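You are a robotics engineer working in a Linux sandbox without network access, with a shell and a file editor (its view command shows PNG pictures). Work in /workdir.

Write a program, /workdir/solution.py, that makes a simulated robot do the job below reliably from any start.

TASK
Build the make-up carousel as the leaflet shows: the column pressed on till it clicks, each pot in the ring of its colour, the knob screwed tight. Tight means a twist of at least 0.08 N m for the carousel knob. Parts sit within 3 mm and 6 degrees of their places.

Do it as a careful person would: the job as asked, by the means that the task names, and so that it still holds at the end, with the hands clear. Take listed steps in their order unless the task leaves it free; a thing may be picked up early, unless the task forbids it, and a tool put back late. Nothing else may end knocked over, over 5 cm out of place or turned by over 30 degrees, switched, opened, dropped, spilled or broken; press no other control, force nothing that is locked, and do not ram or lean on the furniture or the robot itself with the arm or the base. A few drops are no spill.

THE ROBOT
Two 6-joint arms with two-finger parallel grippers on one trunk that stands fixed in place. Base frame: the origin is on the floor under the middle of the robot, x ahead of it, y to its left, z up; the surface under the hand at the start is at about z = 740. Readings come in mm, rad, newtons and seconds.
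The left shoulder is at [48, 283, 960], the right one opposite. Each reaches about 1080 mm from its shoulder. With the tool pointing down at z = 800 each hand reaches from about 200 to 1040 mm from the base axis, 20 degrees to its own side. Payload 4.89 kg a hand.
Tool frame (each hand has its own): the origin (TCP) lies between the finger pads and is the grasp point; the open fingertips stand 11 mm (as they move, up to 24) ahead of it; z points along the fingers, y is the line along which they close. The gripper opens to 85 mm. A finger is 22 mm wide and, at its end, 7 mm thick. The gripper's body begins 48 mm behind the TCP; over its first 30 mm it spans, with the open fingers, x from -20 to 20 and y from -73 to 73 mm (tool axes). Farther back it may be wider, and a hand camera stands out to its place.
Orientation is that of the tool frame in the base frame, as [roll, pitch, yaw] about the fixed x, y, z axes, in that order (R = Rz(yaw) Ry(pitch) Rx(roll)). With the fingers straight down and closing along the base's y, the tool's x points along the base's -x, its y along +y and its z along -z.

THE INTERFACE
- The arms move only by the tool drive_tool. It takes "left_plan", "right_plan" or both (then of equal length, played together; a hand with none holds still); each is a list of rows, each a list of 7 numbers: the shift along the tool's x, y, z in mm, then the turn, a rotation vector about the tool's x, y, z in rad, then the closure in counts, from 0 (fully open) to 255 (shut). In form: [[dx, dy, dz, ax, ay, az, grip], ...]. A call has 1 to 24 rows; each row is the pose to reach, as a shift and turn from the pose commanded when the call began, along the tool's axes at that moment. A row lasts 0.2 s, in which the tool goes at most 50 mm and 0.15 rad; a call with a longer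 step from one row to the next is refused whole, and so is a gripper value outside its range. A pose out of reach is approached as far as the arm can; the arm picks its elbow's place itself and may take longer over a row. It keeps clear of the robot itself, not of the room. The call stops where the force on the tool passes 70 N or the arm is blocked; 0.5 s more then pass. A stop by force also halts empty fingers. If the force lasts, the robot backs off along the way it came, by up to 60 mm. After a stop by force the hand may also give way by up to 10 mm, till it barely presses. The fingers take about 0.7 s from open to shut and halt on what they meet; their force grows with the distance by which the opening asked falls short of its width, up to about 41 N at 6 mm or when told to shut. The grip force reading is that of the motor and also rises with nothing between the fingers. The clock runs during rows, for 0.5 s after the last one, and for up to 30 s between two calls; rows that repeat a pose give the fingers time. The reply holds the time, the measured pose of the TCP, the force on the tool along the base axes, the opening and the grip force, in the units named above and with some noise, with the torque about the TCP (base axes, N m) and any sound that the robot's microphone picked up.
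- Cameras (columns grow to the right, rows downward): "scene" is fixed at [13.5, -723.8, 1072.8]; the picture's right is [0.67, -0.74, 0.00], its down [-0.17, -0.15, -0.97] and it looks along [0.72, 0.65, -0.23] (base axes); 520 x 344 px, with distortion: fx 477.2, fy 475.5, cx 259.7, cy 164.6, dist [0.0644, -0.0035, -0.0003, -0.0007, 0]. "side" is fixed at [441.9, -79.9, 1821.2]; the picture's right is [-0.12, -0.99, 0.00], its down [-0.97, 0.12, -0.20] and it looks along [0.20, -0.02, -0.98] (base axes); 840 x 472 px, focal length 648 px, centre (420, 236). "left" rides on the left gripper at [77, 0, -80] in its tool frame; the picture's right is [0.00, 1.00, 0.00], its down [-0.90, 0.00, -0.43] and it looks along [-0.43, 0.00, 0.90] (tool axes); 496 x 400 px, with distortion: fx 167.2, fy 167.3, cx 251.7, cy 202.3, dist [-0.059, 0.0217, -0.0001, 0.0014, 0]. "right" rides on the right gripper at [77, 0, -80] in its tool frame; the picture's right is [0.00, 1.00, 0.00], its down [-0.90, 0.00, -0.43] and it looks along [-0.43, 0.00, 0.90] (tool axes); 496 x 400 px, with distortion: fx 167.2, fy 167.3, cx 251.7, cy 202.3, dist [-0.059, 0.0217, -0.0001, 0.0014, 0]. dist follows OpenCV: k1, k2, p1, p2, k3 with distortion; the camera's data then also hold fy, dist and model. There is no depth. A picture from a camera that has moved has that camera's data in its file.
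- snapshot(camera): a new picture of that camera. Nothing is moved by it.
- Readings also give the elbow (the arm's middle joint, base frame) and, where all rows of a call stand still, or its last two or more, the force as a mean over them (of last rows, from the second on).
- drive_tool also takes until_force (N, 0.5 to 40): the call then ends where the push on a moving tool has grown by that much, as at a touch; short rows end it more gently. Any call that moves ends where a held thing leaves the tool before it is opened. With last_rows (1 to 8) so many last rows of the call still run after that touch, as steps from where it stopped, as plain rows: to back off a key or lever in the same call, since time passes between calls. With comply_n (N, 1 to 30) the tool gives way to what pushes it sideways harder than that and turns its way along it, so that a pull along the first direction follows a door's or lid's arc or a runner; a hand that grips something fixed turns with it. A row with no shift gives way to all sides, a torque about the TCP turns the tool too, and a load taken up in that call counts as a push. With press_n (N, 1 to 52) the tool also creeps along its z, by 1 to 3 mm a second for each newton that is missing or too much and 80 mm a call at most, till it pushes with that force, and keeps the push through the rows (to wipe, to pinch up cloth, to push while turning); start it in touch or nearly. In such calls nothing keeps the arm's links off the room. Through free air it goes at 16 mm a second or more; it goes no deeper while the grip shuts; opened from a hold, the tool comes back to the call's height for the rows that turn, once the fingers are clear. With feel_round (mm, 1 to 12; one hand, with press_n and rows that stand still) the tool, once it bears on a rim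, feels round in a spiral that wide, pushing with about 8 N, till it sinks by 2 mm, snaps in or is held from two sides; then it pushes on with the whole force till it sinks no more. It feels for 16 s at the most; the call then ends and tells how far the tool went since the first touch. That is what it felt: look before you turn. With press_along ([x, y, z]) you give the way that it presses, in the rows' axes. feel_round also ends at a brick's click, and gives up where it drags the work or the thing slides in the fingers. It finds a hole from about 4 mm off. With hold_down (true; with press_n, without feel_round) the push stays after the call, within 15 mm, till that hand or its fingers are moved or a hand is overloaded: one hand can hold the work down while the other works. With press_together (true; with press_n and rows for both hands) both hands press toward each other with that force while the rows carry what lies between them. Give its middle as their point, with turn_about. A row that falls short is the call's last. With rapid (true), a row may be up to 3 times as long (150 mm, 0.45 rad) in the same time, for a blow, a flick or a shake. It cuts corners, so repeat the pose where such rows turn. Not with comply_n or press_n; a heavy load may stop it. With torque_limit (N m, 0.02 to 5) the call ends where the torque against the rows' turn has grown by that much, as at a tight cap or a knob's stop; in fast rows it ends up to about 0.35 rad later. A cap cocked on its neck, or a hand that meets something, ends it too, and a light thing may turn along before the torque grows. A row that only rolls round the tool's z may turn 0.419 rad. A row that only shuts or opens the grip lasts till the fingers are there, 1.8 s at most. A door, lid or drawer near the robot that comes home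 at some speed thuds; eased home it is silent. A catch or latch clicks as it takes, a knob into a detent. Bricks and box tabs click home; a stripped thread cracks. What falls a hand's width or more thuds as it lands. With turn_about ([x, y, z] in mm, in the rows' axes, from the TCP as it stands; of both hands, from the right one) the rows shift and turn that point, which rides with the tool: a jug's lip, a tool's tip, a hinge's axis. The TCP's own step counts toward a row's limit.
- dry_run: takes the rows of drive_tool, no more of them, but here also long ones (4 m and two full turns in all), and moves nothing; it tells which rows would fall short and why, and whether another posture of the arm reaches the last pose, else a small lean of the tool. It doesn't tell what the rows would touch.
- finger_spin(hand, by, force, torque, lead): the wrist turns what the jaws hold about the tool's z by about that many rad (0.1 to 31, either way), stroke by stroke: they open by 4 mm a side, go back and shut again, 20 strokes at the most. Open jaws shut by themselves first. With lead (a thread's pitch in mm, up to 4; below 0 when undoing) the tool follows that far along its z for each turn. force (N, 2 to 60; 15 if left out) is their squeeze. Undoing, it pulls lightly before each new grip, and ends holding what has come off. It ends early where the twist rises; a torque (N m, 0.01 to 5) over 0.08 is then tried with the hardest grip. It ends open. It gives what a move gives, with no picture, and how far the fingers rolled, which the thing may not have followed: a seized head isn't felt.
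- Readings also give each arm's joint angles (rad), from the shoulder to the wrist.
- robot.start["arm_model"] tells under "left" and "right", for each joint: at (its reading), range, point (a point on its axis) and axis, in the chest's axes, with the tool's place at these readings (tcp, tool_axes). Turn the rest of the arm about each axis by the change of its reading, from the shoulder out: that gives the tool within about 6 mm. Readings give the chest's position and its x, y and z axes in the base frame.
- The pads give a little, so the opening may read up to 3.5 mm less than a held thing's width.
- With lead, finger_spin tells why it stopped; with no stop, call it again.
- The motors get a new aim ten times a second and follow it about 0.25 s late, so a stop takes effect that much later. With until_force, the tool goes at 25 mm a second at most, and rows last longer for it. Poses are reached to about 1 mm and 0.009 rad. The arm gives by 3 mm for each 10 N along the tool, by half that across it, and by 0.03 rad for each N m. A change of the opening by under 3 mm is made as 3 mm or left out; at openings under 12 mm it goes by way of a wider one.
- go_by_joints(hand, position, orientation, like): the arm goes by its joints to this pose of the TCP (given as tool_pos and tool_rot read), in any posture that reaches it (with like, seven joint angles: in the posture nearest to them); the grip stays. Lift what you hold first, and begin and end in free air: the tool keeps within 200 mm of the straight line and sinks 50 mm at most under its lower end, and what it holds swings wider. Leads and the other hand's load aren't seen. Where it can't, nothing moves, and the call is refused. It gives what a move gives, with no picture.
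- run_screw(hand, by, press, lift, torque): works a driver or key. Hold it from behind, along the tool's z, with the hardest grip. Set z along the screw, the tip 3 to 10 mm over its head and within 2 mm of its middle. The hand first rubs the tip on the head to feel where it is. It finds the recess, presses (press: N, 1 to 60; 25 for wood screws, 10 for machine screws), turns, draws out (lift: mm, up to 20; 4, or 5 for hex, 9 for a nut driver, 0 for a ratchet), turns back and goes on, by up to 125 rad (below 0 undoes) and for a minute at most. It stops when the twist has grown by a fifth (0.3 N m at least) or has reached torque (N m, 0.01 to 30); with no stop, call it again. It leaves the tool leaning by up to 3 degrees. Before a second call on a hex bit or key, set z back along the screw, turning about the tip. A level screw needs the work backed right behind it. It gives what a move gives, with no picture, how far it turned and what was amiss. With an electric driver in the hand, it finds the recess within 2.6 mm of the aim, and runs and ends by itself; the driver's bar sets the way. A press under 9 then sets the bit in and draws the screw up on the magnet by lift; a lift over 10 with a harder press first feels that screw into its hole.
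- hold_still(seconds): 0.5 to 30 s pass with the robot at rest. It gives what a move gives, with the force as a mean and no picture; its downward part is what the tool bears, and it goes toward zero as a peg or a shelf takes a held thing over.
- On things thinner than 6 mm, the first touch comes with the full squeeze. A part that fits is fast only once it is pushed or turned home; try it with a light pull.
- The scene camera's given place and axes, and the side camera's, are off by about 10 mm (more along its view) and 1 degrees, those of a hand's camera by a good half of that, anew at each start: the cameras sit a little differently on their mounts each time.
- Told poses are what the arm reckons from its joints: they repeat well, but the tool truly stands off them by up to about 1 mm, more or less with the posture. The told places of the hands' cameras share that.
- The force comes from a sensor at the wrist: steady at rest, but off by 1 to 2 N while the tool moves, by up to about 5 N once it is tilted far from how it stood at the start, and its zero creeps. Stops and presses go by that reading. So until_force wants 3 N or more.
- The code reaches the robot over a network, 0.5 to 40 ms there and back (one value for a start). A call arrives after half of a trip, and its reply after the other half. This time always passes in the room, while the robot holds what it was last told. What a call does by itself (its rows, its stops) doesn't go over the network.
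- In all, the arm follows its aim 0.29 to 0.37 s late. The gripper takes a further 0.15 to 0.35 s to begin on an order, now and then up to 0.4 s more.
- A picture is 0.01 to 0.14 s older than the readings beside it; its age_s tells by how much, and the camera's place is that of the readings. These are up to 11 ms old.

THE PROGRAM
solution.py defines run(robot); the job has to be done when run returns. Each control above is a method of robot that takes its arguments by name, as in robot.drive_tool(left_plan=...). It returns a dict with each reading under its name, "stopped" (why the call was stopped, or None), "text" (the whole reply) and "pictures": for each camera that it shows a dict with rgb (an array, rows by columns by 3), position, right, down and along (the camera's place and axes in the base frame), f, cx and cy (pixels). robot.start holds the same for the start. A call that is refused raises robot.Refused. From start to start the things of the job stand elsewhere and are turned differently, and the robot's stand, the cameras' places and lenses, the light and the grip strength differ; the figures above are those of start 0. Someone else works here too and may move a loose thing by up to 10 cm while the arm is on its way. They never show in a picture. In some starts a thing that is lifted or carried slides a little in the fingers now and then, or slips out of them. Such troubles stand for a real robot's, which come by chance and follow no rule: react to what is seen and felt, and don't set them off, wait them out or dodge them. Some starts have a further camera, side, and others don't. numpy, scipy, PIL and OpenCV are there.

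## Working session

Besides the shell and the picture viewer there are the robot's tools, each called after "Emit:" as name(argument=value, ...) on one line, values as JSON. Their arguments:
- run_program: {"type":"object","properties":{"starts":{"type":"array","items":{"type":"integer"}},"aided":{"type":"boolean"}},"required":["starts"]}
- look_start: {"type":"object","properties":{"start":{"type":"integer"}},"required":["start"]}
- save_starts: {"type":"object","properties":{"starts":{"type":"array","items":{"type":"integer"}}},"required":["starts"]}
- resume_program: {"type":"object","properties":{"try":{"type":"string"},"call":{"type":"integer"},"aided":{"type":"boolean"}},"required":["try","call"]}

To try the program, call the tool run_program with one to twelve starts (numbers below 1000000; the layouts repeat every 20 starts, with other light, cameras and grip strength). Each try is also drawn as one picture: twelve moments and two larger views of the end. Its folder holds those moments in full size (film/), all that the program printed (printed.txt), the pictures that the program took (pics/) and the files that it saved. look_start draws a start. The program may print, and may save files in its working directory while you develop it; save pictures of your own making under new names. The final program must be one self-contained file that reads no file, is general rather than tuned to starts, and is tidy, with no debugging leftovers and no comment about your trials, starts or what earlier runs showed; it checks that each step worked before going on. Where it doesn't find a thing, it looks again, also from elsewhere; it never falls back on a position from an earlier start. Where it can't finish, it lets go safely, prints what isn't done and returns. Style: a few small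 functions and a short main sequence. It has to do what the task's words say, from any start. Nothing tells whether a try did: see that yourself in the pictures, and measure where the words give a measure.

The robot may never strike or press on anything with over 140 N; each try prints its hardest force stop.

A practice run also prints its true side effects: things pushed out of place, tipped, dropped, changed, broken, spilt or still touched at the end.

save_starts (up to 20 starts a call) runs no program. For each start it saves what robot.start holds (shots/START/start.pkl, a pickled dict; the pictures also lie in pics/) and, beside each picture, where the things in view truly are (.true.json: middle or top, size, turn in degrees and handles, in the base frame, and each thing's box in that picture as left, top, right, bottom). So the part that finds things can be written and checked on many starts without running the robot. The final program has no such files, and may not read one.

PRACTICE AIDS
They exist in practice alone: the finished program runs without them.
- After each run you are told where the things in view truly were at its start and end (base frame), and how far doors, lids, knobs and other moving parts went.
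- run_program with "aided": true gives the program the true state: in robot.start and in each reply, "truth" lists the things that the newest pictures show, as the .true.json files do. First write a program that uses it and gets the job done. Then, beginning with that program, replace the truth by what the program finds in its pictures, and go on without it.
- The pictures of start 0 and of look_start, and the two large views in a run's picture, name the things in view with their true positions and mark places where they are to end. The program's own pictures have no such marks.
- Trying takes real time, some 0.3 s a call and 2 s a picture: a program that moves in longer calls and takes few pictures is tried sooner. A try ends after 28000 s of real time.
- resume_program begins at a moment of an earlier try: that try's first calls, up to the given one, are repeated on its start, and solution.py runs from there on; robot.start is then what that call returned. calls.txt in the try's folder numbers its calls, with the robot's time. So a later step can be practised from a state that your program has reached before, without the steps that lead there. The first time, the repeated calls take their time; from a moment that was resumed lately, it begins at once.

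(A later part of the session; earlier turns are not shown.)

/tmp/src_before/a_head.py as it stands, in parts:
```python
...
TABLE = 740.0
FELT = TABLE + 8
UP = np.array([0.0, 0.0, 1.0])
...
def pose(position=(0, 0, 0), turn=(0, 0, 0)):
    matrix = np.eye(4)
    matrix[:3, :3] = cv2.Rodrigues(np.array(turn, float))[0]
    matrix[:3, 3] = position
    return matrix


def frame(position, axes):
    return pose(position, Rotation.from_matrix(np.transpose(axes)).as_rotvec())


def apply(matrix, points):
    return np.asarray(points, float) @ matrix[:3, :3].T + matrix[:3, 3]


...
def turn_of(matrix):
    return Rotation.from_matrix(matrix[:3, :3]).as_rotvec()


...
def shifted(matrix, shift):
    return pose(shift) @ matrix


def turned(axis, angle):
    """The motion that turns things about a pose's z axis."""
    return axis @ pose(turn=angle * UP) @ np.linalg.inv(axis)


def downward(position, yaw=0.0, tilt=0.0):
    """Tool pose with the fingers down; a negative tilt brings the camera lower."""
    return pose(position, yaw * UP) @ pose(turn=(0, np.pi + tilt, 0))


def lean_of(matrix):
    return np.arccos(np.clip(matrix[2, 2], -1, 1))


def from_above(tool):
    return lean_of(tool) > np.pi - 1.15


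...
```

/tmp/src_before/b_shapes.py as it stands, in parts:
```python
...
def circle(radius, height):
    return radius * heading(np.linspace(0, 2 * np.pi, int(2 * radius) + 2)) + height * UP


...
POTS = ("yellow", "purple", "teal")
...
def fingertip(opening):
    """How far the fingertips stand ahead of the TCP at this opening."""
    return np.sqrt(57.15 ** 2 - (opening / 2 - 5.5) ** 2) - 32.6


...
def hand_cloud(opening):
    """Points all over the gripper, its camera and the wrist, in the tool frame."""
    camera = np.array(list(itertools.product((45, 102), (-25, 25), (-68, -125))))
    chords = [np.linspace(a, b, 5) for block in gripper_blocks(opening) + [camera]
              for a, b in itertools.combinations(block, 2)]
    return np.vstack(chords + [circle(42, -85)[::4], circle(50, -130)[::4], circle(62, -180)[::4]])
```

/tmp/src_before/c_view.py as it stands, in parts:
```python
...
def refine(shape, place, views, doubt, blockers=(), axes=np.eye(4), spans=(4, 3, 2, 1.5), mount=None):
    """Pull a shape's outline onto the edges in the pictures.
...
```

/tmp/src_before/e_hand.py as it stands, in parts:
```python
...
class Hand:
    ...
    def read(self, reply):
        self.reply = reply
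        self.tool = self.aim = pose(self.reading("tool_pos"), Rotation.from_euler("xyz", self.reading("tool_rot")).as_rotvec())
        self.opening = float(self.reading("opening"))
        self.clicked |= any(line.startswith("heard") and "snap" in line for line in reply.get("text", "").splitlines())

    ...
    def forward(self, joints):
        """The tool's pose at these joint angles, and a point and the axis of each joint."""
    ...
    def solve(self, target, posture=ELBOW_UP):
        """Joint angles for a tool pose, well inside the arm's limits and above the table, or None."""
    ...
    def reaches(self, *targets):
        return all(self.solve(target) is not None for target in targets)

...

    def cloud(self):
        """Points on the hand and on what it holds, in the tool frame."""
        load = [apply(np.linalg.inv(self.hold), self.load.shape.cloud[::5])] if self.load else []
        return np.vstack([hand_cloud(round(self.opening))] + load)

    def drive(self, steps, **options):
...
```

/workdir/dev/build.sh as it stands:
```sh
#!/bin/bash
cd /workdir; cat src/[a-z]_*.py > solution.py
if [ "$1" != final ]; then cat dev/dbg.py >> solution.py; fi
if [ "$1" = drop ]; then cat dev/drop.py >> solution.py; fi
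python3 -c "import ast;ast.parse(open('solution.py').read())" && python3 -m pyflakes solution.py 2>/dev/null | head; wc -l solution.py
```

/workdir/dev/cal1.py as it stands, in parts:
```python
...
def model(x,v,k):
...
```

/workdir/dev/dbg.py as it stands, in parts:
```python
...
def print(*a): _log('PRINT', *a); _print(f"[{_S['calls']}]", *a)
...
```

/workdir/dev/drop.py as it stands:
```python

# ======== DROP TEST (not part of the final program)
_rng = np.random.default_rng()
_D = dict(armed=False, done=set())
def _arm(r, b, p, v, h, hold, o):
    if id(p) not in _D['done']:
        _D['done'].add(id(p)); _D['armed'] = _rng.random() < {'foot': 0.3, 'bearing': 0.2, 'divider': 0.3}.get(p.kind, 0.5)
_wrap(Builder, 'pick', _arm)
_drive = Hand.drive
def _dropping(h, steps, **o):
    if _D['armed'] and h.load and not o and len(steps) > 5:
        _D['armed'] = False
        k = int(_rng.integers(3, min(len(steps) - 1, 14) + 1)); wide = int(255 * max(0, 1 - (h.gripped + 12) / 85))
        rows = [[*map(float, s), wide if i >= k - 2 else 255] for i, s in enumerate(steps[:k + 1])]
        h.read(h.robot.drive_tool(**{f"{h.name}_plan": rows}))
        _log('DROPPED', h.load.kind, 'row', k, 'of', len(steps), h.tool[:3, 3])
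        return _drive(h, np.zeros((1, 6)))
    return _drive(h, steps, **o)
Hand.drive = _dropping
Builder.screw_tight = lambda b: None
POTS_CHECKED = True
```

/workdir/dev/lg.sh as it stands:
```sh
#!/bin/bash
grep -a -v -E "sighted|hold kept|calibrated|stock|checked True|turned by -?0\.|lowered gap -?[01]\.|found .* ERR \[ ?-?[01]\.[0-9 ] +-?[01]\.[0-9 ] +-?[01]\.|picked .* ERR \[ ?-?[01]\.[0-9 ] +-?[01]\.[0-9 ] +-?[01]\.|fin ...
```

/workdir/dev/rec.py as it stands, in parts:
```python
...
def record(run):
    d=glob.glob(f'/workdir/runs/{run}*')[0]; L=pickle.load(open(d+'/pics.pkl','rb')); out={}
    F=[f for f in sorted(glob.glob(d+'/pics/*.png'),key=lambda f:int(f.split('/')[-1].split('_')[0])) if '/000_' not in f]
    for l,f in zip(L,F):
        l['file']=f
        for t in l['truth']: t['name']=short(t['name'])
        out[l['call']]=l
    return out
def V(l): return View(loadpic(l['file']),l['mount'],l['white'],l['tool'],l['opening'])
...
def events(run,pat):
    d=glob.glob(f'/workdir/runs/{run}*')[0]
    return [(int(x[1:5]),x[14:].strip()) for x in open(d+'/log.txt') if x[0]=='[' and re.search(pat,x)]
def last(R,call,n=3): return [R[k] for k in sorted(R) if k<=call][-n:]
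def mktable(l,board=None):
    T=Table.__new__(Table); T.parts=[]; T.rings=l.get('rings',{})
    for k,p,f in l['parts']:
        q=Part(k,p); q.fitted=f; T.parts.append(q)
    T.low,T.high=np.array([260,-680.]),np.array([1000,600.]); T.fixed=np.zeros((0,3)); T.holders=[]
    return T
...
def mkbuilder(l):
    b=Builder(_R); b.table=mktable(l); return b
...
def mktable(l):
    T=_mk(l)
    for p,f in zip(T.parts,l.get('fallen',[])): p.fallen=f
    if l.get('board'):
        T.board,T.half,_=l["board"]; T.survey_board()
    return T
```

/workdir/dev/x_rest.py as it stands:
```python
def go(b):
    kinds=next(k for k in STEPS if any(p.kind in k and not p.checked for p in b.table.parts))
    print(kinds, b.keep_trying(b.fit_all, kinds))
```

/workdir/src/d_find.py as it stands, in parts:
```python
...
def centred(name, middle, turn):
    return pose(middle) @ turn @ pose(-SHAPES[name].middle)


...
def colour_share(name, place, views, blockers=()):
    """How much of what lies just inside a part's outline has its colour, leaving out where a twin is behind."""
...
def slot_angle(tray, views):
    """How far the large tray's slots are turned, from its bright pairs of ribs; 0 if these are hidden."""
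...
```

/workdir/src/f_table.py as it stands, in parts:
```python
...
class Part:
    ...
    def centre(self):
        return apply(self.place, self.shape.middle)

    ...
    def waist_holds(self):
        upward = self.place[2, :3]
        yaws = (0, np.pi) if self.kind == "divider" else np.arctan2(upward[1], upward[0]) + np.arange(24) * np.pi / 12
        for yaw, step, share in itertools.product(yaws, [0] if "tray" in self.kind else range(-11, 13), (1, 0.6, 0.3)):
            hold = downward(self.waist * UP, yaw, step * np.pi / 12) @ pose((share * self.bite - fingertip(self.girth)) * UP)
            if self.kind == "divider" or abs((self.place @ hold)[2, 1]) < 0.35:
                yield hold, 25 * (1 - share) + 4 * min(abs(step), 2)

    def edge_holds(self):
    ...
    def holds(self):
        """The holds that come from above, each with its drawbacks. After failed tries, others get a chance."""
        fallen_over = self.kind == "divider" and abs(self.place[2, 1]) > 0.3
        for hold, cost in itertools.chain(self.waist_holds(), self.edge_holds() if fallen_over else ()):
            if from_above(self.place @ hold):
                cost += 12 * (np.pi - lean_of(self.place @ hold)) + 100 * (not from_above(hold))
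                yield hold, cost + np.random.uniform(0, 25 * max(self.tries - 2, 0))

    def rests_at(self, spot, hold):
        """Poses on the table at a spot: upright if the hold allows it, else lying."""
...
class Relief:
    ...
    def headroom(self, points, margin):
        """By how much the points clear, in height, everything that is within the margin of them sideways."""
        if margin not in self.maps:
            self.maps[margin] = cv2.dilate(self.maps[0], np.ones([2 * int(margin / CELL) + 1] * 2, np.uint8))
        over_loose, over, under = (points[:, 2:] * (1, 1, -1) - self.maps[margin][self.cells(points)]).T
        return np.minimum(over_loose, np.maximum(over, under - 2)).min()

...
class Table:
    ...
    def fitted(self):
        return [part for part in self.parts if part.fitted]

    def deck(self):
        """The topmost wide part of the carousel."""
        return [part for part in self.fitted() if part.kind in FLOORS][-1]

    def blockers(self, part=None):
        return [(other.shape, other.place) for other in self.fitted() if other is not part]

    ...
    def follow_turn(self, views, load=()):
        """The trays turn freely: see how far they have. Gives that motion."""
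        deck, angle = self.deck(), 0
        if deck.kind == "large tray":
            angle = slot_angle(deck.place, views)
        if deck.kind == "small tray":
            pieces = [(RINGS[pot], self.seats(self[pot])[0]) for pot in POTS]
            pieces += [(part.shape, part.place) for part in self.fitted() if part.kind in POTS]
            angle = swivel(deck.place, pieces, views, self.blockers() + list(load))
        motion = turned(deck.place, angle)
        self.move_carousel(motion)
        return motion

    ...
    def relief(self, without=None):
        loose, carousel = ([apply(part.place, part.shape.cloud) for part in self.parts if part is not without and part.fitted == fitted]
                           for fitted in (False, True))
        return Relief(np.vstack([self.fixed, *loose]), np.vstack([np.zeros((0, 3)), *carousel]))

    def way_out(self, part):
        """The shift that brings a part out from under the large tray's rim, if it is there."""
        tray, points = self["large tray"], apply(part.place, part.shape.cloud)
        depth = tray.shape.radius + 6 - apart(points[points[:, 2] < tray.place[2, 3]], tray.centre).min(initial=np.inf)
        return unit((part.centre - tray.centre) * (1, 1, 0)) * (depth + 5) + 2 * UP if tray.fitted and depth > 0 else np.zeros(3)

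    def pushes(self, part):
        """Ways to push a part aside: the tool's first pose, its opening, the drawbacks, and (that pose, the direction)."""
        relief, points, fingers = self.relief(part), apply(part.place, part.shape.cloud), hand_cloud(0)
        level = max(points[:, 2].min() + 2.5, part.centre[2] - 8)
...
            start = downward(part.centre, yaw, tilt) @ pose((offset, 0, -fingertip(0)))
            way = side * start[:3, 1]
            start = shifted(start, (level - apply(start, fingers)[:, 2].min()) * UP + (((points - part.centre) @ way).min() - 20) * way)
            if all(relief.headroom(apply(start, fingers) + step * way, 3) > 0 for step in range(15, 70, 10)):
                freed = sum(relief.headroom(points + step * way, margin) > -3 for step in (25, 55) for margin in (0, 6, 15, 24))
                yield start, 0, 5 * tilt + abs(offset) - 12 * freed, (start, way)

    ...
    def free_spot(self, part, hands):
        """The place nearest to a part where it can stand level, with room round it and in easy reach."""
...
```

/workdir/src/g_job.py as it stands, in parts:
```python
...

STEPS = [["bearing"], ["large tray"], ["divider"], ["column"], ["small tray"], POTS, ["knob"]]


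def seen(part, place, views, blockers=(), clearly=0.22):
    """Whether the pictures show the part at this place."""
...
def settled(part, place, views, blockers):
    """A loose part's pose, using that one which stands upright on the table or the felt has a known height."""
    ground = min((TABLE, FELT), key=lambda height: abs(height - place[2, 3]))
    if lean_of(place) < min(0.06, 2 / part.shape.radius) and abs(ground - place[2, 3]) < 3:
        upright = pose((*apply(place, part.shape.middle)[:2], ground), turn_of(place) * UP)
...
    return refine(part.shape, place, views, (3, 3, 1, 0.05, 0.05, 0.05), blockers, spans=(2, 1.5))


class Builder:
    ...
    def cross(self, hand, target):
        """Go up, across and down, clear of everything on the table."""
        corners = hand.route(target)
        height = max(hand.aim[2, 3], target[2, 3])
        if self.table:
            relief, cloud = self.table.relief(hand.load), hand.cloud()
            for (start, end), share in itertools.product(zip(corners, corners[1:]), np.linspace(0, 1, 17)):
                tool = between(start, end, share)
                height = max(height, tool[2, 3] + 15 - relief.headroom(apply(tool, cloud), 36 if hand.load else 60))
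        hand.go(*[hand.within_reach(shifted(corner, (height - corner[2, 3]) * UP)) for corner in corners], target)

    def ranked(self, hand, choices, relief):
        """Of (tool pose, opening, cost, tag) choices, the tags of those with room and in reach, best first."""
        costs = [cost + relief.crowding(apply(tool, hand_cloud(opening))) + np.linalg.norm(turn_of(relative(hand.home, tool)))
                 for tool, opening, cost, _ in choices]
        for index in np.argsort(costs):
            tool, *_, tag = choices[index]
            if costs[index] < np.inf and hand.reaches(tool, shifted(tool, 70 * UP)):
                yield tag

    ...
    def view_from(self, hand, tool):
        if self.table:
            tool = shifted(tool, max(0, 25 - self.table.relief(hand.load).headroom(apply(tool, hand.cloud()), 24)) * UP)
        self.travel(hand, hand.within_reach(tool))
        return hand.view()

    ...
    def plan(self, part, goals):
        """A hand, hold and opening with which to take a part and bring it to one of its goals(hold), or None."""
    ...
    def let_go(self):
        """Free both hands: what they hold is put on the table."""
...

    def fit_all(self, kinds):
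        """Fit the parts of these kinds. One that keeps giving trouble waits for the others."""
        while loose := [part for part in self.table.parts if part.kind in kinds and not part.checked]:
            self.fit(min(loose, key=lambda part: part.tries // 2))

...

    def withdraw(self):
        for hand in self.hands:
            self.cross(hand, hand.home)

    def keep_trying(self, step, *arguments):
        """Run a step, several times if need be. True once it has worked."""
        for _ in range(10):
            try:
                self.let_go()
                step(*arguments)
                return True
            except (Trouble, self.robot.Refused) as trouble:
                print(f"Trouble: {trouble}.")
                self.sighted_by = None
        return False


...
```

View /workdir/v.png

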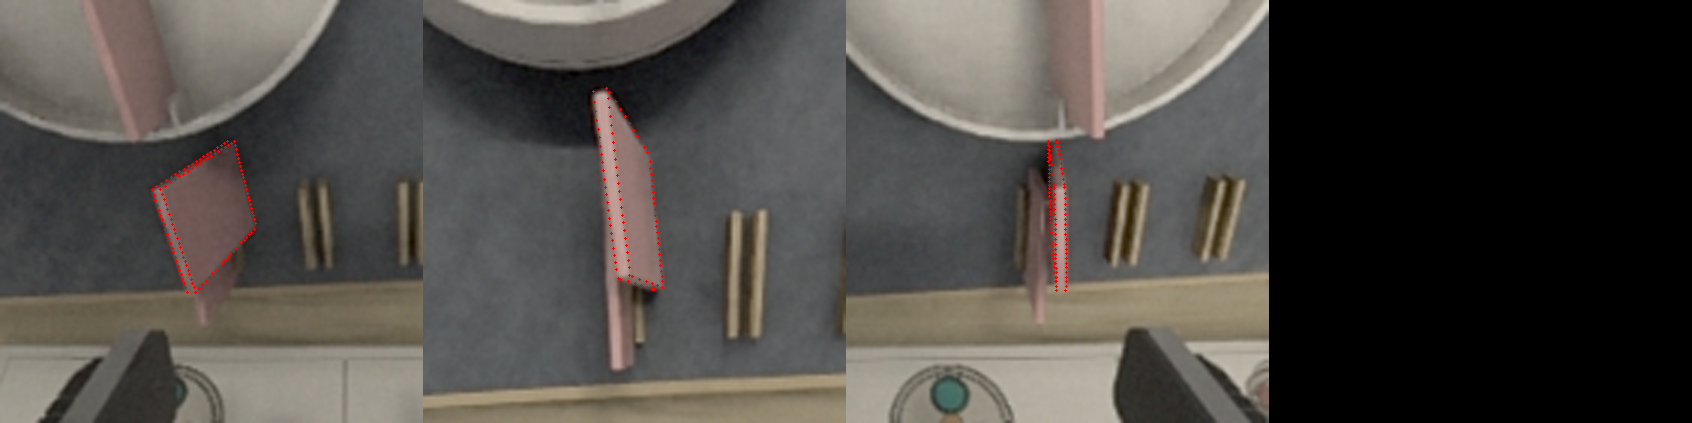

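```bash
cd /workdir; python3 - <<'EOF'
def sub(p,old,new):
    s=open(p).read(); assert s.count(old)==1,(p,old,s.count(old)); open(p,'w').write(s.replace(old,new))
D,F,G='src/d_find.py','src/f_table.py','src/g_job.py'
sub(F,'''        yaws = (0, np.pi) if self.kind == "divider" else np.arctan2(upward[1], upward[0]) + np.arange(24) * np.pi / 12
        for yaw, step, share in itertools.product(yaws, [0] if "tray" in self.kind else range(-11, 13), (1, 0.6, 0.3)):
            hold = downward(self.waist * UP, yaw, step * np.pi / 12) @ pose((share * self.bite - fingertip(self.girth)) * UP)
            if self.kind == "divider" or abs((self.place @ hold)[2, 1]) < 0.35:
                yield hold, 25 * (1 - share) + 4 * min(abs(step), 2)
''','''        sides = [(0, np.arctan2(upward[1], upward[0]) + step * np.pi / 12) for step in range(24)]
        if self.kind == "divider":
            sides = itertools.product((0, -26, 26), (0, np.pi))
        for (x, yaw), step, share in itertools.product(sides, [0] if "tray" in self.kind else range(-11, 13), (1, 0.6, 0.3)):
            hold = downward((x, 0, self.waist), yaw, step * np.pi / 12) @ pose((share * self.bite - fingertip(self.girth)) * UP)
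            if self.kind == "divider" or abs((self.place @ hold)[2, 1]) < 0.35:
                yield hold, 25 * (1 - share) + 4 * min(abs(step), 2) + 3 * abs(x)
''')
sub(F,'''        if deck.kind == "large tray":
            angle = slot_angle(deck.place, views)
''','''        if deck.kind == "large tray":
            quarters = slot_angle(deck.place, views) + np.array([0, 1, -1, 2]) * np.pi / 2
            filled = [sum(colour_share("divider", turned(deck.place, angle) @ part.place, views, [(deck.shape, deck.place)])
                          for part in self.fitted() if part.kind == "divider") for angle in quarters]
            angle = quarters[np.argmax(np.add(filled, (0.2, 0, 0, 0)))]
''')
EOF
cat > dev/t_q.py <<'EOF'
exec(open('/workdir/dev/rec.py').read())
for run in ('028_start209','021_start211','021_start218','021_start200'):
    R=record(run)
    for call,txt in events(run,'sighted \w+ large tray')[:12]:
        L=last(R,call); T=mktable(L[-1]); vs=[V(l) for l in L]; deck=T.deck()
        q=slot_angle(deck.place,vs)+np.array([0,1,-1,2])*np.pi/2
        print(run,call,'%.0f'%np.degrees(q[0]),np.round([sum(colour_share("divider",turned(deck.place,a)@p.place,vs,[(deck.shape,deck.place)]) for p in T.fitted() if p.kind=='divider') for a in q],2))
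R=record('029_start206'); l=R[max(R)]; b=mkbuilder(l); T=b.table; part=T['divider']; part.tries=0
spot=T.free_spot(part,b.hands[1:]); pl=b.plan(part,lambda hold: part.rests_at(spot,hold)); print(spot,pl and (pl[0].name,(part.place@pl[1])[:3,3],180-np.degrees(lean_of(part.place@pl[1])),pl[2]),T.way_out(part))
EOF
python3 dev/t_q.py 2>&1 | tail -40; python3 dev/mkresume.py 021_start206 129 dev/x_rest.py
```

```text
028_start209 311 -25 [1.78 2.62 1.75 1.72]
028_start209 342 -1 [1.79 2.65 1.76 1.74]
028_start209 373 -1 [1.79 2.59 1.68 1.71]
028_start209 404 -1 [1.73 2.58 1.71 1.71]
028_start209 435 -1 [1.78 2.61 1.72 1.72]
028_start209 466 -1 [1.73 2.58 1.7  1.72]
028_start209 497 -1 [1.74 2.52 1.63 1.66]
028_start209 528 -1 [1.58 2.42 1.67 1.6 ]
028_start209 563 -0 [1.77 2.55 1.65 1.67]
028_start209 594 -2 [1.55 2.36 1.61 1.56]
021_start211 198 -11 [0 0 0 0]
021_start211 221 -0 [0.84 0.   0.   0.  ]
021_start211 234 -0 [0.88 0.   0.   0.  ]
021_start211 251 -0 [1.85 0.97 0.88 0.  ]
021_start211 283 0 [1.78 0.97 0.81 0.  ]
021_start211 300 0 [2.52 1.8  1.7  1.55]
021_start211 327 -0 [2.62 1.7  1.84 1.69]
021_start211 346 -0 [3.72 3.72 3.72 3.72]
021_start211 378 0 [3.71 3.71 3.71 3.71]
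021_start211 402 0 [3.26 3.26 3.26 3.26]
021_start211 415 0 [3.22 3.22 3.22 3.22]
021_start211 435 0 [3.32 3.32 3.32 3.32]
021_start218 113 4 [0 0 0 0]
021_start218 126 -0 [0 0 0 0]
021_start218 143 -0 [0.94 0.   0.   0.  ]
021_start218 166 -0 [1.88 0.94 0.94 0.  ]
021_start218 198 -0 [1.88 0.94 0.95 0.  ]
021_start218 215 -0 [2.82 1.88 1.88 1.88]
021_start218 238 0 [3.73 3.73 3.73 3.73]
021_start218 251 -0 [3.72 3.72 3.72 3.72]
021_start218 278 0 [3.32 3.32 3.32 3.32]
021_start218 291 0 [3.36 3.36 3.36 3.36]
021_start200 117 -1 [0 0 0 0]
021_start200 130 0 [0 0 0 0]
021_start200 162 -0 [0 0 0 0]
021_start200 194 -2 [0 0 0 0]
021_start200 224 -1 [0 0 0 0]
021_start200 254 -1 [0 0 0 0]
021_start200 284 -1 [0 0 0 0]
[604.99 119.43 748.  ] None [0. 0. 0.]
1529 solution.py
```

Emit:
resume_program(try="021_start206", call=129, aided=true)

```text
start 206: the program ran to its end; ended at 777 s after 211 calls; force stops 0; side effects: none; picture: runs/030_start206/film.png
truly, at the start (base frame, mm): carousel foot middle [593.0, -89.0, 774.0], turned 180.0 degrees; bearing ring middle [501.0, 140.0, 755.0], turned -87.0 degrees; large carousel tray middle [652.0, 232.0, 771.0], turned -87.0 degrees; tray divider middle [735.0, 73.0, 771.0], turned 3.0 degrees; tray divider middle [737.0, 25.0, 771.0], turned 3.0 degrees; tray divider middle [739.0, -23.0, 771.0], turned 3.0 degrees; tray divider middle [742.0, -71.0, 771.0], turned 3.0 degrees; small carousel tray middle [660.0, -307.0, 773.0], turned -165.0 degrees; teal brush pot middle [461.0, -225.0, 762.0], turned -158.0 degrees; purple brush pot middle [428.0, -146.0, 757.0], turned -89.0 degrees; yellow brush pot middle [481.0, -332.0, 768.0], turned -76.0 degrees; carousel column middle [497.0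, 214.0, 817.0], turned -87.0 degrees; carousel knob middle [519.0, 349.0, 763.0], turned -137.0 degrees; carousel parts board middle [623.0, -5.0, 750.0], turned -87.0 degrees
truly, at the end (base frame, mm): carousel foot middle [594.0, -90.0, 774.0], turned 180.0 degrees; large carousel tray middle [594.0, -89.0, 801.0], turned -83.0 degrees; tray divider middle [722.0, -89.0, 759.0], turned 91.0 degrees; tray divider middle [542.0, -95.0, 805.0], turned 7.0 degrees; tray divider middle [646.0, -83.0, 805.0], turned 7.0 degrees; tray divider middle [629.0, 133.0, 750.0], turned -60.0 degrees; small carousel tray middle [660.0, -307.0, 773.0], turned -165.0 degrees; teal brush pot middle [460.0, -225.0, 762.0], turned -158.0 degrees; purple brush pot middle [428.0, -146.0, 757.0], turned -89.0 degrees; yellow brush pot middle [481.0, -332.0, 768.0], turned -76.0 degrees; carousel column middle [497.0, 214.0, 817.0], turned -87.0 degrees; carousel knob middle [519.0, 349.0, 763.0], turned -137.0 degrees; carousel parts board middle [623.0, -5.0, 750.0], turned -87.0 degrees; carousel leaflet middle [920.0, -10.0, 873.0], turned -90.0 degrees
[142] Trouble: there is no room to grip the divider.
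[148] Trouble: there is no room to grip the divider.
[154] Trouble: there is no room to grip the divider.
[230] Trouble: the divider doesn't go into its place.
[231] Trouble: the right hand was stopped on its way.
[256] Trouble: the divider slipped out of the fingers.
[264] Trouble: there is no room to grip the divider.
[270] Trouble: there is no room to grip the divider.
[287] Trouble: there is no room to grip the divider.
[340] Trouble: the fingers touched something beside the divider.
[340] ['divider'] False
```

```bash
cd /workdir; dev/lg.sh 030_start206 170
```

```text
[ 129    0.0] ==== fit divider
[ 142  266.8] move aside divider [605.  119.4 748. ]
[ 142  266.8] PRINT Trouble: there is no room to grip the divider.
[ 142  266.8] ==== fit divider
[ 148  284.9] move aside divider [605.  119.4 748. ]
[ 148  284.9] PRINT Trouble: there is no room to grip the divider.
[ 148  284.9] ==== fit divider
[ 154  313.7] found divider at [733.8 -73.8 775.9] lean 9.4 ERR [-8.2 -0.8  4.9] tt 7 yaw 3.0 [0.45, 0.43, 0.47]
[ 154  313.7] move aside divider [605.  119.4 748. ]
[ 154  313.7] PRINT Trouble: there is no room to grip the divider.
[ 154  313.7] ==== fit divider
[ 189  379.9] ==== fit divider
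[ 212  413.9] ==== fit divider
[ 218  422.1] found divider at [739.2 -75.7 774.9] lean 10.7 ERR [-2.8 -2.7  3.9] tt 7 yaw 3.0 [0.32, 0.62, 0.39]
[ 223  439.4] picked right divider at [738.6 -75.6 775.9] lean 12.1 ERR [-3.4 -2.6  4.9] tt 7 yaw 3.0 open 4.3 steep 12 F [-0.5  4.5  0.3]
[ 225  444.3] hold SLID [-5.4  0.2  5.1] at [ 603.8 -144.7  849. ] lean 0.6 ERR [-1.2  5.3  5. ] tt 15 yaw -80.0
[ 227  448.9] lowered gap 13.4 goal [ 603.2 -140.9  782. ] off [ 1.1 -2.2] F [0.1 0.6 2.2]
[ 228  461.6]    reply drive_tool ['the right tool went since the first touch: [-1.8, -9.7, 0.4]'] [ 606.4 -178.3  852. ]
[ 229  462.8] pressed 10 {'feel_round': 4} [ 605.5 -178.8  852.6] [-0.5  4.9  4.6]
[ 230  463.9] PRINT Trouble: the divider doesn't go into its place.
[ 231  468.5] PRINT Trouble: the right hand was stopped on its way.
[ 233  470.2] hold SLID [-5.3 -0.5  4.7] at [604.7 119.5 795.7] lean 0.3 ERR [-5.3  0.5  4.7] tt 14 yaw 0.0
[ 235  473.5] lowered gap 11.5 goal [605.  119.4 748. ] off [-0.2  0. ] F [0.1 0.5 0.4]
[ 237  476.2] ==== fit divider
[ 256  510.4]    reply drive_tool ['stopped in row 11 (left hand): the held thing left the tool; the commanded pose is now the measured one'] [608.6 -10.5 895.8]
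[ 256  510.4] PRINT Trouble: the divider slipped out of the fingers.
[ 257  511.6] ==== fit divider
[ 264  525.5] move aside divider [613.1 137.8 748. ]
[ 264  525.5] nudged divider True [array([ 430.2,  480.2, 1049.5]), array([ 702.4, -137.4,  915.6])]
[ 264  525.5] PRINT Trouble: there is no room to grip the divider.
[ 264  525.5] ==== fit divider
[ 270  548.9] move aside divider [613.1 137.8 748. ]
[ 270  548.9] nudged divider True [array([ 430.2,  480.2, 1049.5]), array([ 702.9, -158. ,  915. ])]
[ 270  548.9] PRINT Trouble: there is no room to grip the divider.
[ 270  548.9] ==== fit divider
[ 283  607.6] move aside divider [605.  119.4 748. ]
[ 287  646.4] nudged divider True [array([605.8,  46.2, 843.7]), array([ 430.9, -479.6, 1050.8])]
[ 287  646.4] PRINT Trouble: there is no room to grip the divider.
[ 288  647.7] ==== fit divider
[ 300  686.0] move aside divider [605.  119.4 748. ]
[ 317  729.1] move aside divider [605.  119.4 748. ]
[ 336  768.8] move aside divider [621.7 147.3 748. ]
[ 340  777.2]    reply drive_tool ['the left forearm leant on something, up to 78 N', 'hardest press of base, trunk or arm so far: 76 N', 'stops so far: 1', 'stopped in r
[ 340  777.2] PRINT Trouble: the fingers touched something beside the divider.
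[ 340  777.2] PRINT ['divider'] False
[ 340  777.2] END real 747 s cpu 216 {'drive_tool': 497, 'snapshot': 35}
```

```bash
cd /workdir; tail -32 runs/030_start206/log.txt | cut -c1-420; cat > dev/t_q.py <<'EOF'
exec(open('/workdir/dev/rec.py').read())
R=record('030_start206'); l=R[144]; b=mkbuilder(l); T=b.table; part=T['divider']; part.tries=0
print([(apply(p.place,p.shape.middle)) for p in T.parts if p.kind=='divider'])
rel=T.relief(part); out=[]
for hold,c in part.holds():
    tool=part.place@hold
    out.append((min(rel.headroom(apply(tool,hand_cloud(4)),3)+3,rel.headroom(apply(tool,hand_cloud(13)),3)),c,hold[:3,3],180-np.degrees(lean_of(tool)),from_above(hold)))
for o in sorted(out,key=lambda o:-o[0])[:12]: print(o)
EOF
python3 dev/t_q.py
```

```text
[ 257  511.6] ==== fit divider
[ 264  525.5] found divider at [722.9 -88.  758.8] lean 90.5 ERR [ 0.9 -0.  -0.2] tt 90 yaw 91.0 [0.71, 0.87, 0.86]
[ 264  525.5] move aside divider [613.1 137.8 748. ]
[ 264  525.5] nudged divider True [array([ 430.2,  480.2, 1049.5]), array([ 702.4, -137.4,  915.6])]
[ 264  525.5] PRINT Trouble: there is no room to grip the divider.
[ 264  525.5] ==== fit divider
[ 270  548.9] found divider at [722.8 -87.9 758.9] lean 89.3 ERR [ 0.8  0.1 -0.1] tt 90 yaw 91.0 [0.75, 0.9, 0.87]
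[ 270  548.9] move aside divider [613.1 137.8 748. ]
[ 270  548.9] nudged divider True [array([ 430.2,  480.2, 1049.5]), array([ 702.9, -158. ,  915. ])]
[ 270  548.9] PRINT Trouble: there is no room to grip the divider.
[ 270  548.9] ==== fit divider
[ 283  607.6] found divider at [602.1  26.7 749.7] lean 89.7 ERR [ 1.1 -0.3 -0.3] tt 90 yaw -23.0 [0.57, 0.9, 0.85]
[ 283  607.6] move aside divider [605.  119.4 748. ]
[ 287  646.4] nudged divider True [array([605.8,  46.2, 843.7]), array([ 430.9, -479.6, 1050.8])]
[ 287  646.4] PRINT Trouble: there is no room to grip the divider.
[ 288  647.7] ==== fit divider
[ 300  686.0] found divider at [559.7  39.1 750.1] lean 89.3 ERR [0.7 0.1 0.1] tt 90 yaw -11.0 [0.83, 0.9, 0.83]
[ 300  686.0] move aside divider [605.  119.4 748. ]
[ 305  710.7] picked left divider at [559.7  39.  750.4] lean 90.9 ERR [ 0.7 -0.   0.4] tt 90 yaw -11.0 open 62.0 steep 1 F [-0.9 -0.2 -0.2]
[ 307  715.9] hold kept [ 0.  -0.1  0.9] at [605.  119.1 774.9] lean 90.2 ERR [0.  0.1 0.9] tt 89 yaw 90.0
[ 309  719.8] lowered gap 1.3 goal [582.  119.4 750. ] off [ 0.1 -0.3] F [-0.8 -0.3  0.5]
[ 317  729.1] found divider at [606.4 118.8 750.1] lean 88.4 ERR [ 0.4 -0.2  0.1] tt 90 yaw 90.0 [0.79, 0.89, 0.82]
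[ 317  729.1] move aside divider [605.  119.4 748. ]
[ 323  745.3] picked left divider at [605.7 118.8 750.3] lean 86.7 ERR [-0.3 -0.2  0.3] tt 90 yaw 90.0 open 62.0 steep 41 F [-4.1  2.8  3.3]
[ 326  754.5] hold kept [-0.7 -0.2  0.1] at [605.4 119.9 795.6] lean 0.3 ERR [-0.6 -0.1 -0.4] tt 177 yaw -60.0
[ 328  758.5] lowered gap 0.1 goal [605.  119.4 748. ] off [0.6 0. ] F [-3.9  2.5  1.1]
[ 336  768.8] found divider at [629.5 132.7 749.9] lean 89.2 ERR [ 0.5 -0.3 -0.1] tt 90 yaw -60.0 [0.79, 0.92, 0.84]
[ 336  768.8] move aside divider [621.7 147.3 748. ]
[ 340  777.2]    reply drive_tool ['the left forearm leant on something, up to 78 N', 'hardest press of base, trunk or arm so far: 76 N', 'stops so far: 1', 'stopped in row 6 (left hand): the arm was blocked (forearm on something outside); the commanded pose is now the measured one'] [622.2 125.3 794.5]
[ 340  777.2] PRINT Trouble: the fingers touched something beside the divider.
[ 340  777.2] PRINT ['divider'] False
[ 340  777.2] END real 747 s cpu 216 {'drive_tool': 497, 'snapshot': 35}
[array([722.05, -67.2 , 778.5 ]), array([741.78, -71.67, 771.  ]), array([736.92,  25.27, 771.  ]), array([740.05, -23.5 , 771.  ])]
(np.float64(4.318041586041431), np.float64(206.39582026705503), array([47.44,  0.  , 38.  ]), np.float64(13.826523294225012), np.False_)
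(np.float64(4.318041586041431), np.float64(206.39582026705503), array([47.44, -0.  , 38.  ]), np.float64(13.826523294225012), np.False_)
(np.float64(2.0645526952673663), np.float64(207.77971572674807), array([46.71,  0.  , 32.45]), np.float64(20.43413738820243), np.False_)
(np.float64(2.0645526952673663), np.float64(207.77971572674807), array([46.71, -0.  , 32.45]), np.float64(20.43413738820243), np.False_)
(np.float64(1.6521253083326428), np.float64(207.7200072552393), array([46.71,  0.  , 43.55]), np.float64(20.149050436649844), np.False_)
(np.float64(1.6521253083326428), np.float64(207.7200072552393), array([46.71, -0.  , 43.55]), np.float64(20.149050436649844), np.False_)
(np.float64(1.4049703233376931), np.float64(198.89582026705503), array([44.44,  0.  , 38.  ]), np.float64(13.826523294225012), np.False_)
(np.float64(1.4049703233376931), np.float64(198.89582026705503), array([44.44, -0.  , 38.  ]), np.float64(13.826523294225012), np.False_)
(np.float64(-0.20483514814748105), np.float64(210.39840736263773), array([44.57,  0.  , 27.28]), np.float64(32.9374689367595), np.False_)
(np.float64(-0.20483514814748105), np.float64(210.39840736263773), array([44.57, -0.  , 27.28]), np.float64(32.9374689367595), np.False_)
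(np.float64(-0.6295713360940454), np.float64(110.32448423205027), array([44.57, -0.  , 48.72]), np.float64(32.584511987504925), np.True_)
(np.float64(-0.7466697262088928), np.float64(200.27971572674807), array([43.81,  0.  , 33.23]), np.float64(20.43413738820243), np.False_)
```

View /workdir/runs/030_start206/film.png

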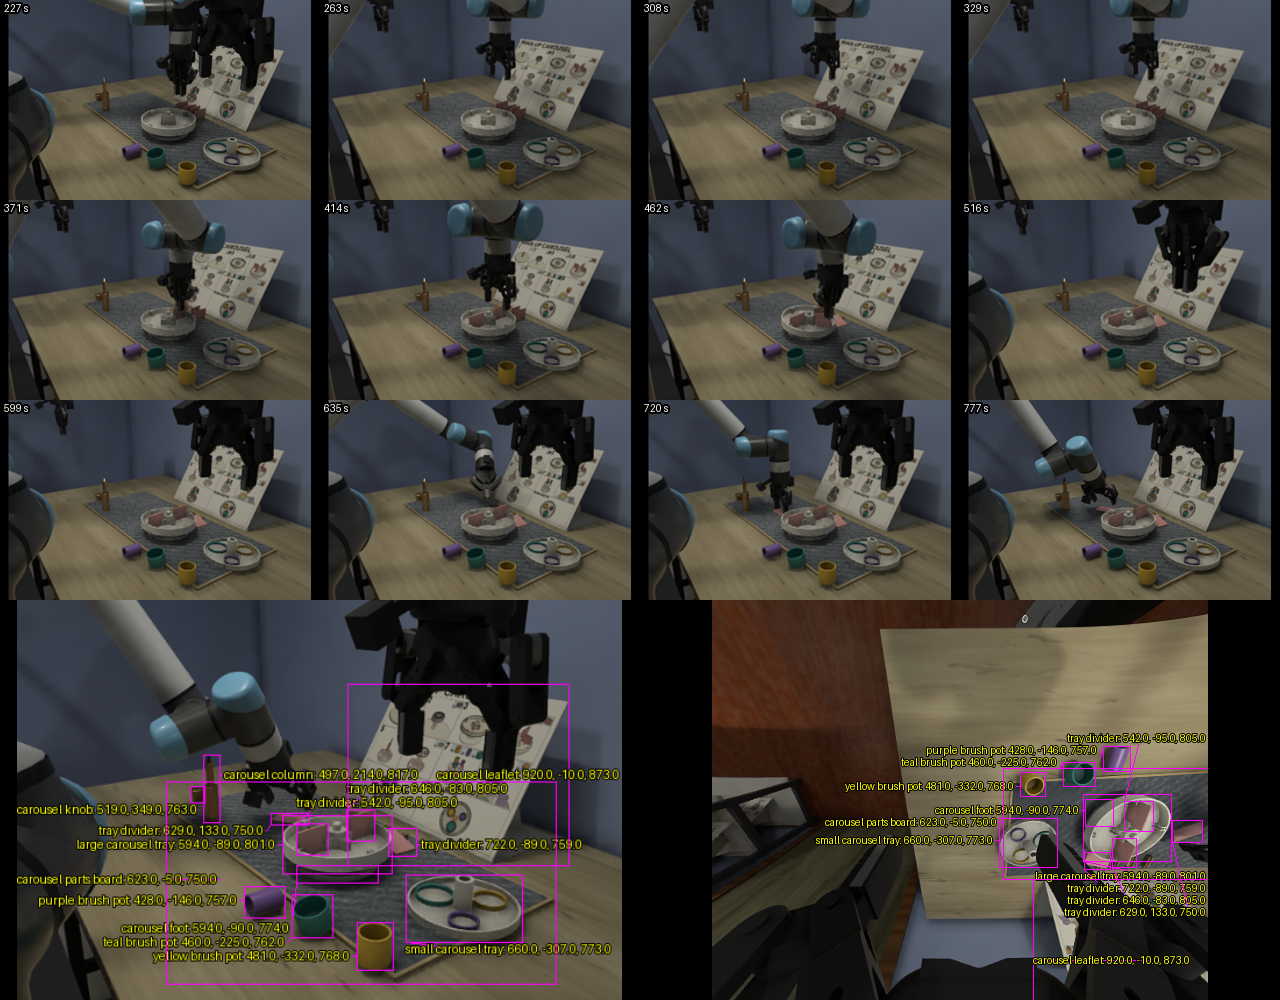

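```bash
cd /workdir; python3 - <<'EOF'
exec(open('/workdir/dev/rec.py').read())
R=record('030_start206'); l=R[max(R)]; b=mkbuilder(l); h=b.hands[0]
print(h.model['point'],h.model['axis'],h.model['tcp'],sep='\n')
t=l['tool']; t=shifted(t,np.array([622.2,125.3,794.5])-t[:3,3]); j=h.solve(t); print(j); _,P,A=h.forward(j); print(P[3:],A[3:],sep='\n'); print(b.table['column'].centre)
EOF
```

```text
[[ 60.  420.    0. ]
 [ 47.8 282.5   0. ]
 [ 47.8 282.5   0. ]
 [130.1 406.7 419. ]
 [497.7 374.1 286.8]
 [486.5 247.6 286.8]
 [586.1 238.8 186.8]]
[[ 0.    0.   -1.  ]
 [ 0.09  1.    0.  ]
 [ 0.    0.    0.  ]
 [ 0.09  1.    0.  ]
 [-0.09 -1.    0.  ]
 [ 1.   -0.09  0.  ]
 [-0.    0.    1.  ]]
[586.1 238.8  44.8]
[0.44 0.65 0.   1.92 2.9  2.03 0.88]
[[ 290.33  303.48 1297.84]
 [ 481.22  213.37  967.53]
 [ 427.02   98.52  967.54]
 [ 557.77   85.99  915.15]]
[[ 0.43  0.9  -0.  ]
 [-0.43 -0.9   0.  ]
 [ 0.86 -0.4   0.32]
 [-0.45 -0.28  0.85]]
[499.35 207.28 817.  ]
```

```bash
cd /workdir; python3 - <<'EOF'
def sub(p,old,new):
    s=open(p).read(); assert s.count(old)==1,(p,old,s.count(old)); open(p,'w').write(s.replace(old,new))
D,E,F,G='src/d_find.py','src/e_hand.py','src/f_table.py','src/g_job.py'
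sub(E,'''    def cloud(self):
        """Points on the hand and on what it holds, in the tool frame."""
        load = [apply(np.linalg.inv(self.hold), self.load.shape.cloud[::5])] if self.load else []
        return np.vstack([hand_cloud(round(self.opening))] + load)
''','''    def wrist(self, tool):
        """Points under the housings of the wrist joints at a tool pose."""
        joints = self.solve(tool)
        if joints is None:
            return np.zeros((0, 3))
        first, second, third = self.forward(joints)[1][4:]
        centres = np.vstack([np.linspace(1.3 * first - 0.3 * second, second, 5), 1.3 * second - 0.3 * third])
        ball = np.vstack([circle(64 * np.cos(angle), -64 * np.sin(angle))[::6] for angle in np.linspace(0, 1.5, 6)])
        return (centres[:, None] + ball).reshape(-1, 3)

    def cloud(self, tool):
        """Points on the hand, its wrist and what it holds at a tool pose."""
        load = [apply(tool @ np.linalg.inv(self.hold), self.load.shape.cloud[::5])] if self.load else []
        return np.vstack([apply(tool, hand_cloud(round(self.opening))), self.wrist(tool), *load])
''')
sub(G,'''            relief, cloud = self.table.relief(hand.load), hand.cloud()
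''','''            relief = self.table.relief(hand.load)
''')
sub(G,'relief.headroom(apply(tool, cloud), 36','relief.headroom(hand.cloud(tool), 36')
sub(G,'headroom(apply(tool, hand.cloud()), 24)','headroom(hand.cloud(tool), 24)')
sub(G,'''            if costs[index] < np.inf and hand.reaches(tool, shifted(tool, 70 * UP)):
''','''            if costs[index] < np.inf and hand.reaches(tool, shifted(tool, 70 * UP)) and relief.headroom(hand.wrist(tool), 9) > 0:
''')
sub(G,'''    """A loose part's pose, using that one which stands upright on the table or the felt has a known height."""
    ground = min((TABLE, FELT), key=lambda height: abs(height - place[2, 3]))
    if lean_of(place) < min(0.06, 2 / part.shape.radius) and abs(ground - place[2, 3]) < 3:
        upright = pose((*apply(place, part.shape.middle)[:2], ground), turn_of(place) * UP)
        return refine(part.shape, upright, views, (3, 3, 0, 0, 0, 0.1), blockers, spans=(2, 1.5))
''','''    """A loose part's pose, using that one which rests squarely on the table or the felt has a known height."""
    flat = part.kind == "divider" and abs(place[2, 1]) > 0.9
    axis, half = (place[:3, 1] * np.sign(place[2, 1]), 2) if flat else (place[:3, 2], part.shape.height / 2)
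    middle = apply(place, part.shape.middle)
    level = min((TABLE + half, FELT + half), key=lambda height: abs(height - middle[2]))
    if np.linalg.norm(axis - UP) < min(0.07, 2.2 / part.shape.radius) and abs(level - middle[2]) < min(3, half - 0.5):
        square = centred(part.kind, (*middle[:2], level), pose(turn=np.cross(axis, UP)) @ pose(turn=turn_of(place)))
        return refine(part.shape, square, views, (3, 3, 0, 0, 0, 0.1), blockers, spans=(2, 1.5))
''')
sub(F,'(0, -26, 26)','(0, -29, 29)')
sub(F,'''        level = max(points[:, 2].min() + 2.5, part.centre[2] - 8)
        for yaw, side, tilt, offset in itertools.product(np.arange(24) * np.pi / 12, (-1, 1), (0, 0.5, 0.9), (-4, 0, 4)):
            start = downward(part.centre, yaw, tilt) @ pose((offset, 0, -fingertip(0)))
''','''        levels = np.linspace(points[:, 2].min() + 2, points[:, 2].max() - 2, 4)
        for yaw, side, tilt, level in itertools.product(np.arange(24) * np.pi / 12, (-1, 1), (0, 0.5, 0.9), levels):
            start = downward(part.centre, yaw, tilt) @ pose(-fingertip(0) * UP)
''')
sub(F,'5 * tilt + abs(offset) - 12 * freed','5 * tilt + 2 * level - 12 * freed')
sub(G,'for _ in range(10):\n            try','for _ in range(14):\n            try')
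EOF
grep -n "def headroom" -A7 src/f_table.py; cat > dev/t_q.py <<'EOF'
exec(open('/workdir/dev/rec.py').read())
R=record('030_start206')
for call in (144,270):
    l=R[min(k for k in R if k>=call)]; b=mkbuilder(l); T=b.table; part=T['divider']; part.tries=0
    spot=T.free_spot(part,b.hands[1:]); pl=b.plan(part,lambda hold: part.rests_at(spot,hold)); print(part.centre,spot,pl and (pl[0].name,(part.place@pl[1])[:3,3],180-np.degrees(lean_of(part.place@pl[1])),pl[2]),T.way_out(part))
    P=list(T.pushes(part)); print(len(P),[(s[:3,3],w) for s,w in itertools.islice(b.ranked(b.hands[1],P,T.relief()),2)])
for call in (317,336):
    L=last(R,call); vs=[V(l) for l in L]; T=mktable(R[min(k for k in R if k>call)]); part=min([p for p in T.parts if p.kind=='divider'],key=lambda p:p.centre[2])
    p=settled(part,part.place,vs,T.blockers()); print(part.centre,apply(p,part.shape.middle),p[2,:3])
EOF
python3 dev/t_q.py; cat dev/t_plan.py
```

```text
89:    def headroom(self, points, margin):
90-        """By how much the points clear, in height, everything that is within the margin of them sideways."""
91-        if margin not in self.maps:
92-            self.maps[margin] = cv2.dilate(self.maps[0], np.ones([2 * int(margin / CELL) + 1] * 2, np.uint8))
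93-        over_loose, over, under = (points[:, 2:] * (1, 1, -1) - self.maps[margin][self.cells(points)]).T
94-        return np.minimum(over_loose, np.maximum(over, under - 2)).min()
95-
96-    def crowding(self, points):
[722.05 -67.2  778.5 ] [604.99 119.43 748.  ] None [0. 0. 0.]
139 [(array([713.82, -36.47, 831.44]), array([ 0.26, -0.97, -0.  ])), (array([701.22, -29.91, 833.74]), array([ 0.71, -0.71, -0.  ]))]
[722.89 -88.03 758.84] [613.12 137.83 748.  ] None [0. 0. 0.]
77 [(array([734.54, -37.69, 788.58]), array([-0., -1., -0.])), (array([719.92, -31.93, 788.58]), array([ 0.26, -0.97, -0.  ]))]
[606.41 118.83 750.06] [606.44 118.83 750.  ] [ 0. -1.  0.]
[629.47 132.68 749.92] [629.44 132.68 750.  ] [ 0. -1.  0.]
exec(open('/workdir/dev/rec.py').read())
import warnings; warnings.filterwarnings('ignore')
for run,call,kind in [('020_start162',262,'column'),('020_start159',152,'large tray'),('019_start88',226,'divider'),('020_start141',308,'purple'),('020_start193',380,'knob'),('020_start193',143,'divider')]:
    R=record(run); L=last(R,call); vs=[V(l) for l in L]; b=mkbuilder(L[-1]); T=b.table
    T.fixed=floor_grid((500,-500),(900,400),748).reshape(-1,3)
    part=[p for p in T.parts if p.kind==kind and not p.fitted][0]; part.fallen=call!=143
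    t0=time.time(); T.let_fall(part); place=b.recognise(part,part.centre,vs); T.relocate(part,settled(part,place,vs)); t1=time.time()
    t=min(tr(L[-1],kind),key=lambda t:np.linalg.norm(t['centre']-part.centre))
    spot=np.array([600,300.,748]); pl=b.plan(part,lambda hold:part.rests_at(spot,hold))
    print(run,kind,part.centre-t['centre'],'lean %.0f'%np.degrees(lean_of(part.place)),'%.1f %.1f s'%(t1-t0,time.time()-t1),pl and (pl[0].name,pl[2],'steep %.0f hold %.0f'%(180-np.degrees(lean_of(part.place@pl[1])),180-np.degrees(lean_of(pl[1])))),T.in_seat(part))
for turn,z in (((np.pi/2,0,0),750),((-np.pi/2,0,0),750),((1.0,0,0),750),((0.6,0,0),750)):
    part.place=pose((600,250,z),(0,0,0.7))@pose(turn=turn); pl=b.plan(part,lambda hold:part.rests_at(spot,hold))
    print(turn,pl and (pl[0].name,pl[2],'steep %.0f hold %.0f'%(180-np.degrees(lean_of(part.place@pl[1])),180-np.degrees(lean_of(pl[1])))),len(list(part.holds())))
part.place=pose((600,250,766))@pose(turn=(0,0.5,0))@pose(turn=(np.pi/2,0,0)); pl=b.plan(part,lambda hold:part.rests_at(spot,hold))
print(pl and (pl[0].name,pl[2],'steep %.0f hold %.0f'%(180-np.degrees(lean_of(part.place@pl[1])),180-np.degrees(lean_of(pl[1])))))
```

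```bash
cd /workdir; python3 - <<'EOF'
def sub(p,old,new):
    s=open(p).read(); assert s.count(old)==1,(p,old,s.count(old)); open(p,'w').write(s.replace(old,new))
G='src/g_job.py'
s=open(G).read()
old=s[s.index('    def withdraw('):]
new='''    def check_pots(self):
        """Turning the knob may have shaken the pots: look at them again."""
        for pot in POTS:
            self.table[pot].checked = False
        self.fit_all(*POTS)

    def withdraw(self):
        for hand in self.hands:
            self.cross(hand, hand.home)

    def keep_trying(self, step, *arguments):
        """Run a step, with empty hands, several times if need be. True once it has worked."""
        for _ in range(14):
            try:
                self.let_go()
                step(*arguments)
                return True
            except (Trouble, ValueError, self.robot.Refused) as trouble:
                print(f"Trouble: {trouble}.")
                self.sighted_by = None
        return False


def run(robot):
    builder = Builder(robot)
    steps = [
        ("find the parts", builder.get_ready),
        ("stand the foot level", builder.place_foot),
        ("lay the bearing on the foot", builder.fit_all, "bearing"),
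        ("put the large tray on", builder.fit_all, "large tray"),
        ("slot the dividers in", builder.fit_all, "divider"),
        ("press the column on till it clicks", builder.fit_all, "column"),
        ("put the small tray on", builder.fit_all, "small tray"),
        ("stand each pot in its ring", builder.fit_all, *POTS),
        ("start the knob on its thread", builder.fit_all, "knob"),
        ("screw the knob tight", builder.screw_tight),
        ("check the pots", builder.check_pots),
    ]
    while steps and builder.keep_trying(*steps[0][1:]):
        steps.pop(0)
    builder.keep_trying(builder.withdraw)
    print(f"Not done: {'; '.join(step[0] for step in steps)}." if steps else "The carousel is built.")
'''
open(G,'w').write(s.replace(old,new))
sub(G,'def fit_all(self, kinds)','def fit_all(self, *kinds)')
sub(G,'''STEPS = [["bearing"], ["large tray"], ["divider"], ["column"], ["small tray"], POTS, ["knob"]]


''','')
EOF
cat > dev/x_rest.py <<'EOF'
def go(b):
    kinds=next(k for k in [["bearing"], ["large tray"], ["divider"], ["column"], ["small tray"], POTS, ["knob"]] if any(p.kind in k and not p.checked for p in b.table.parts))
    print(kinds, b.keep_trying(b.fit_all, *kinds))
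EOF
dev/build.sh
```

```text
1551 solution.py
```

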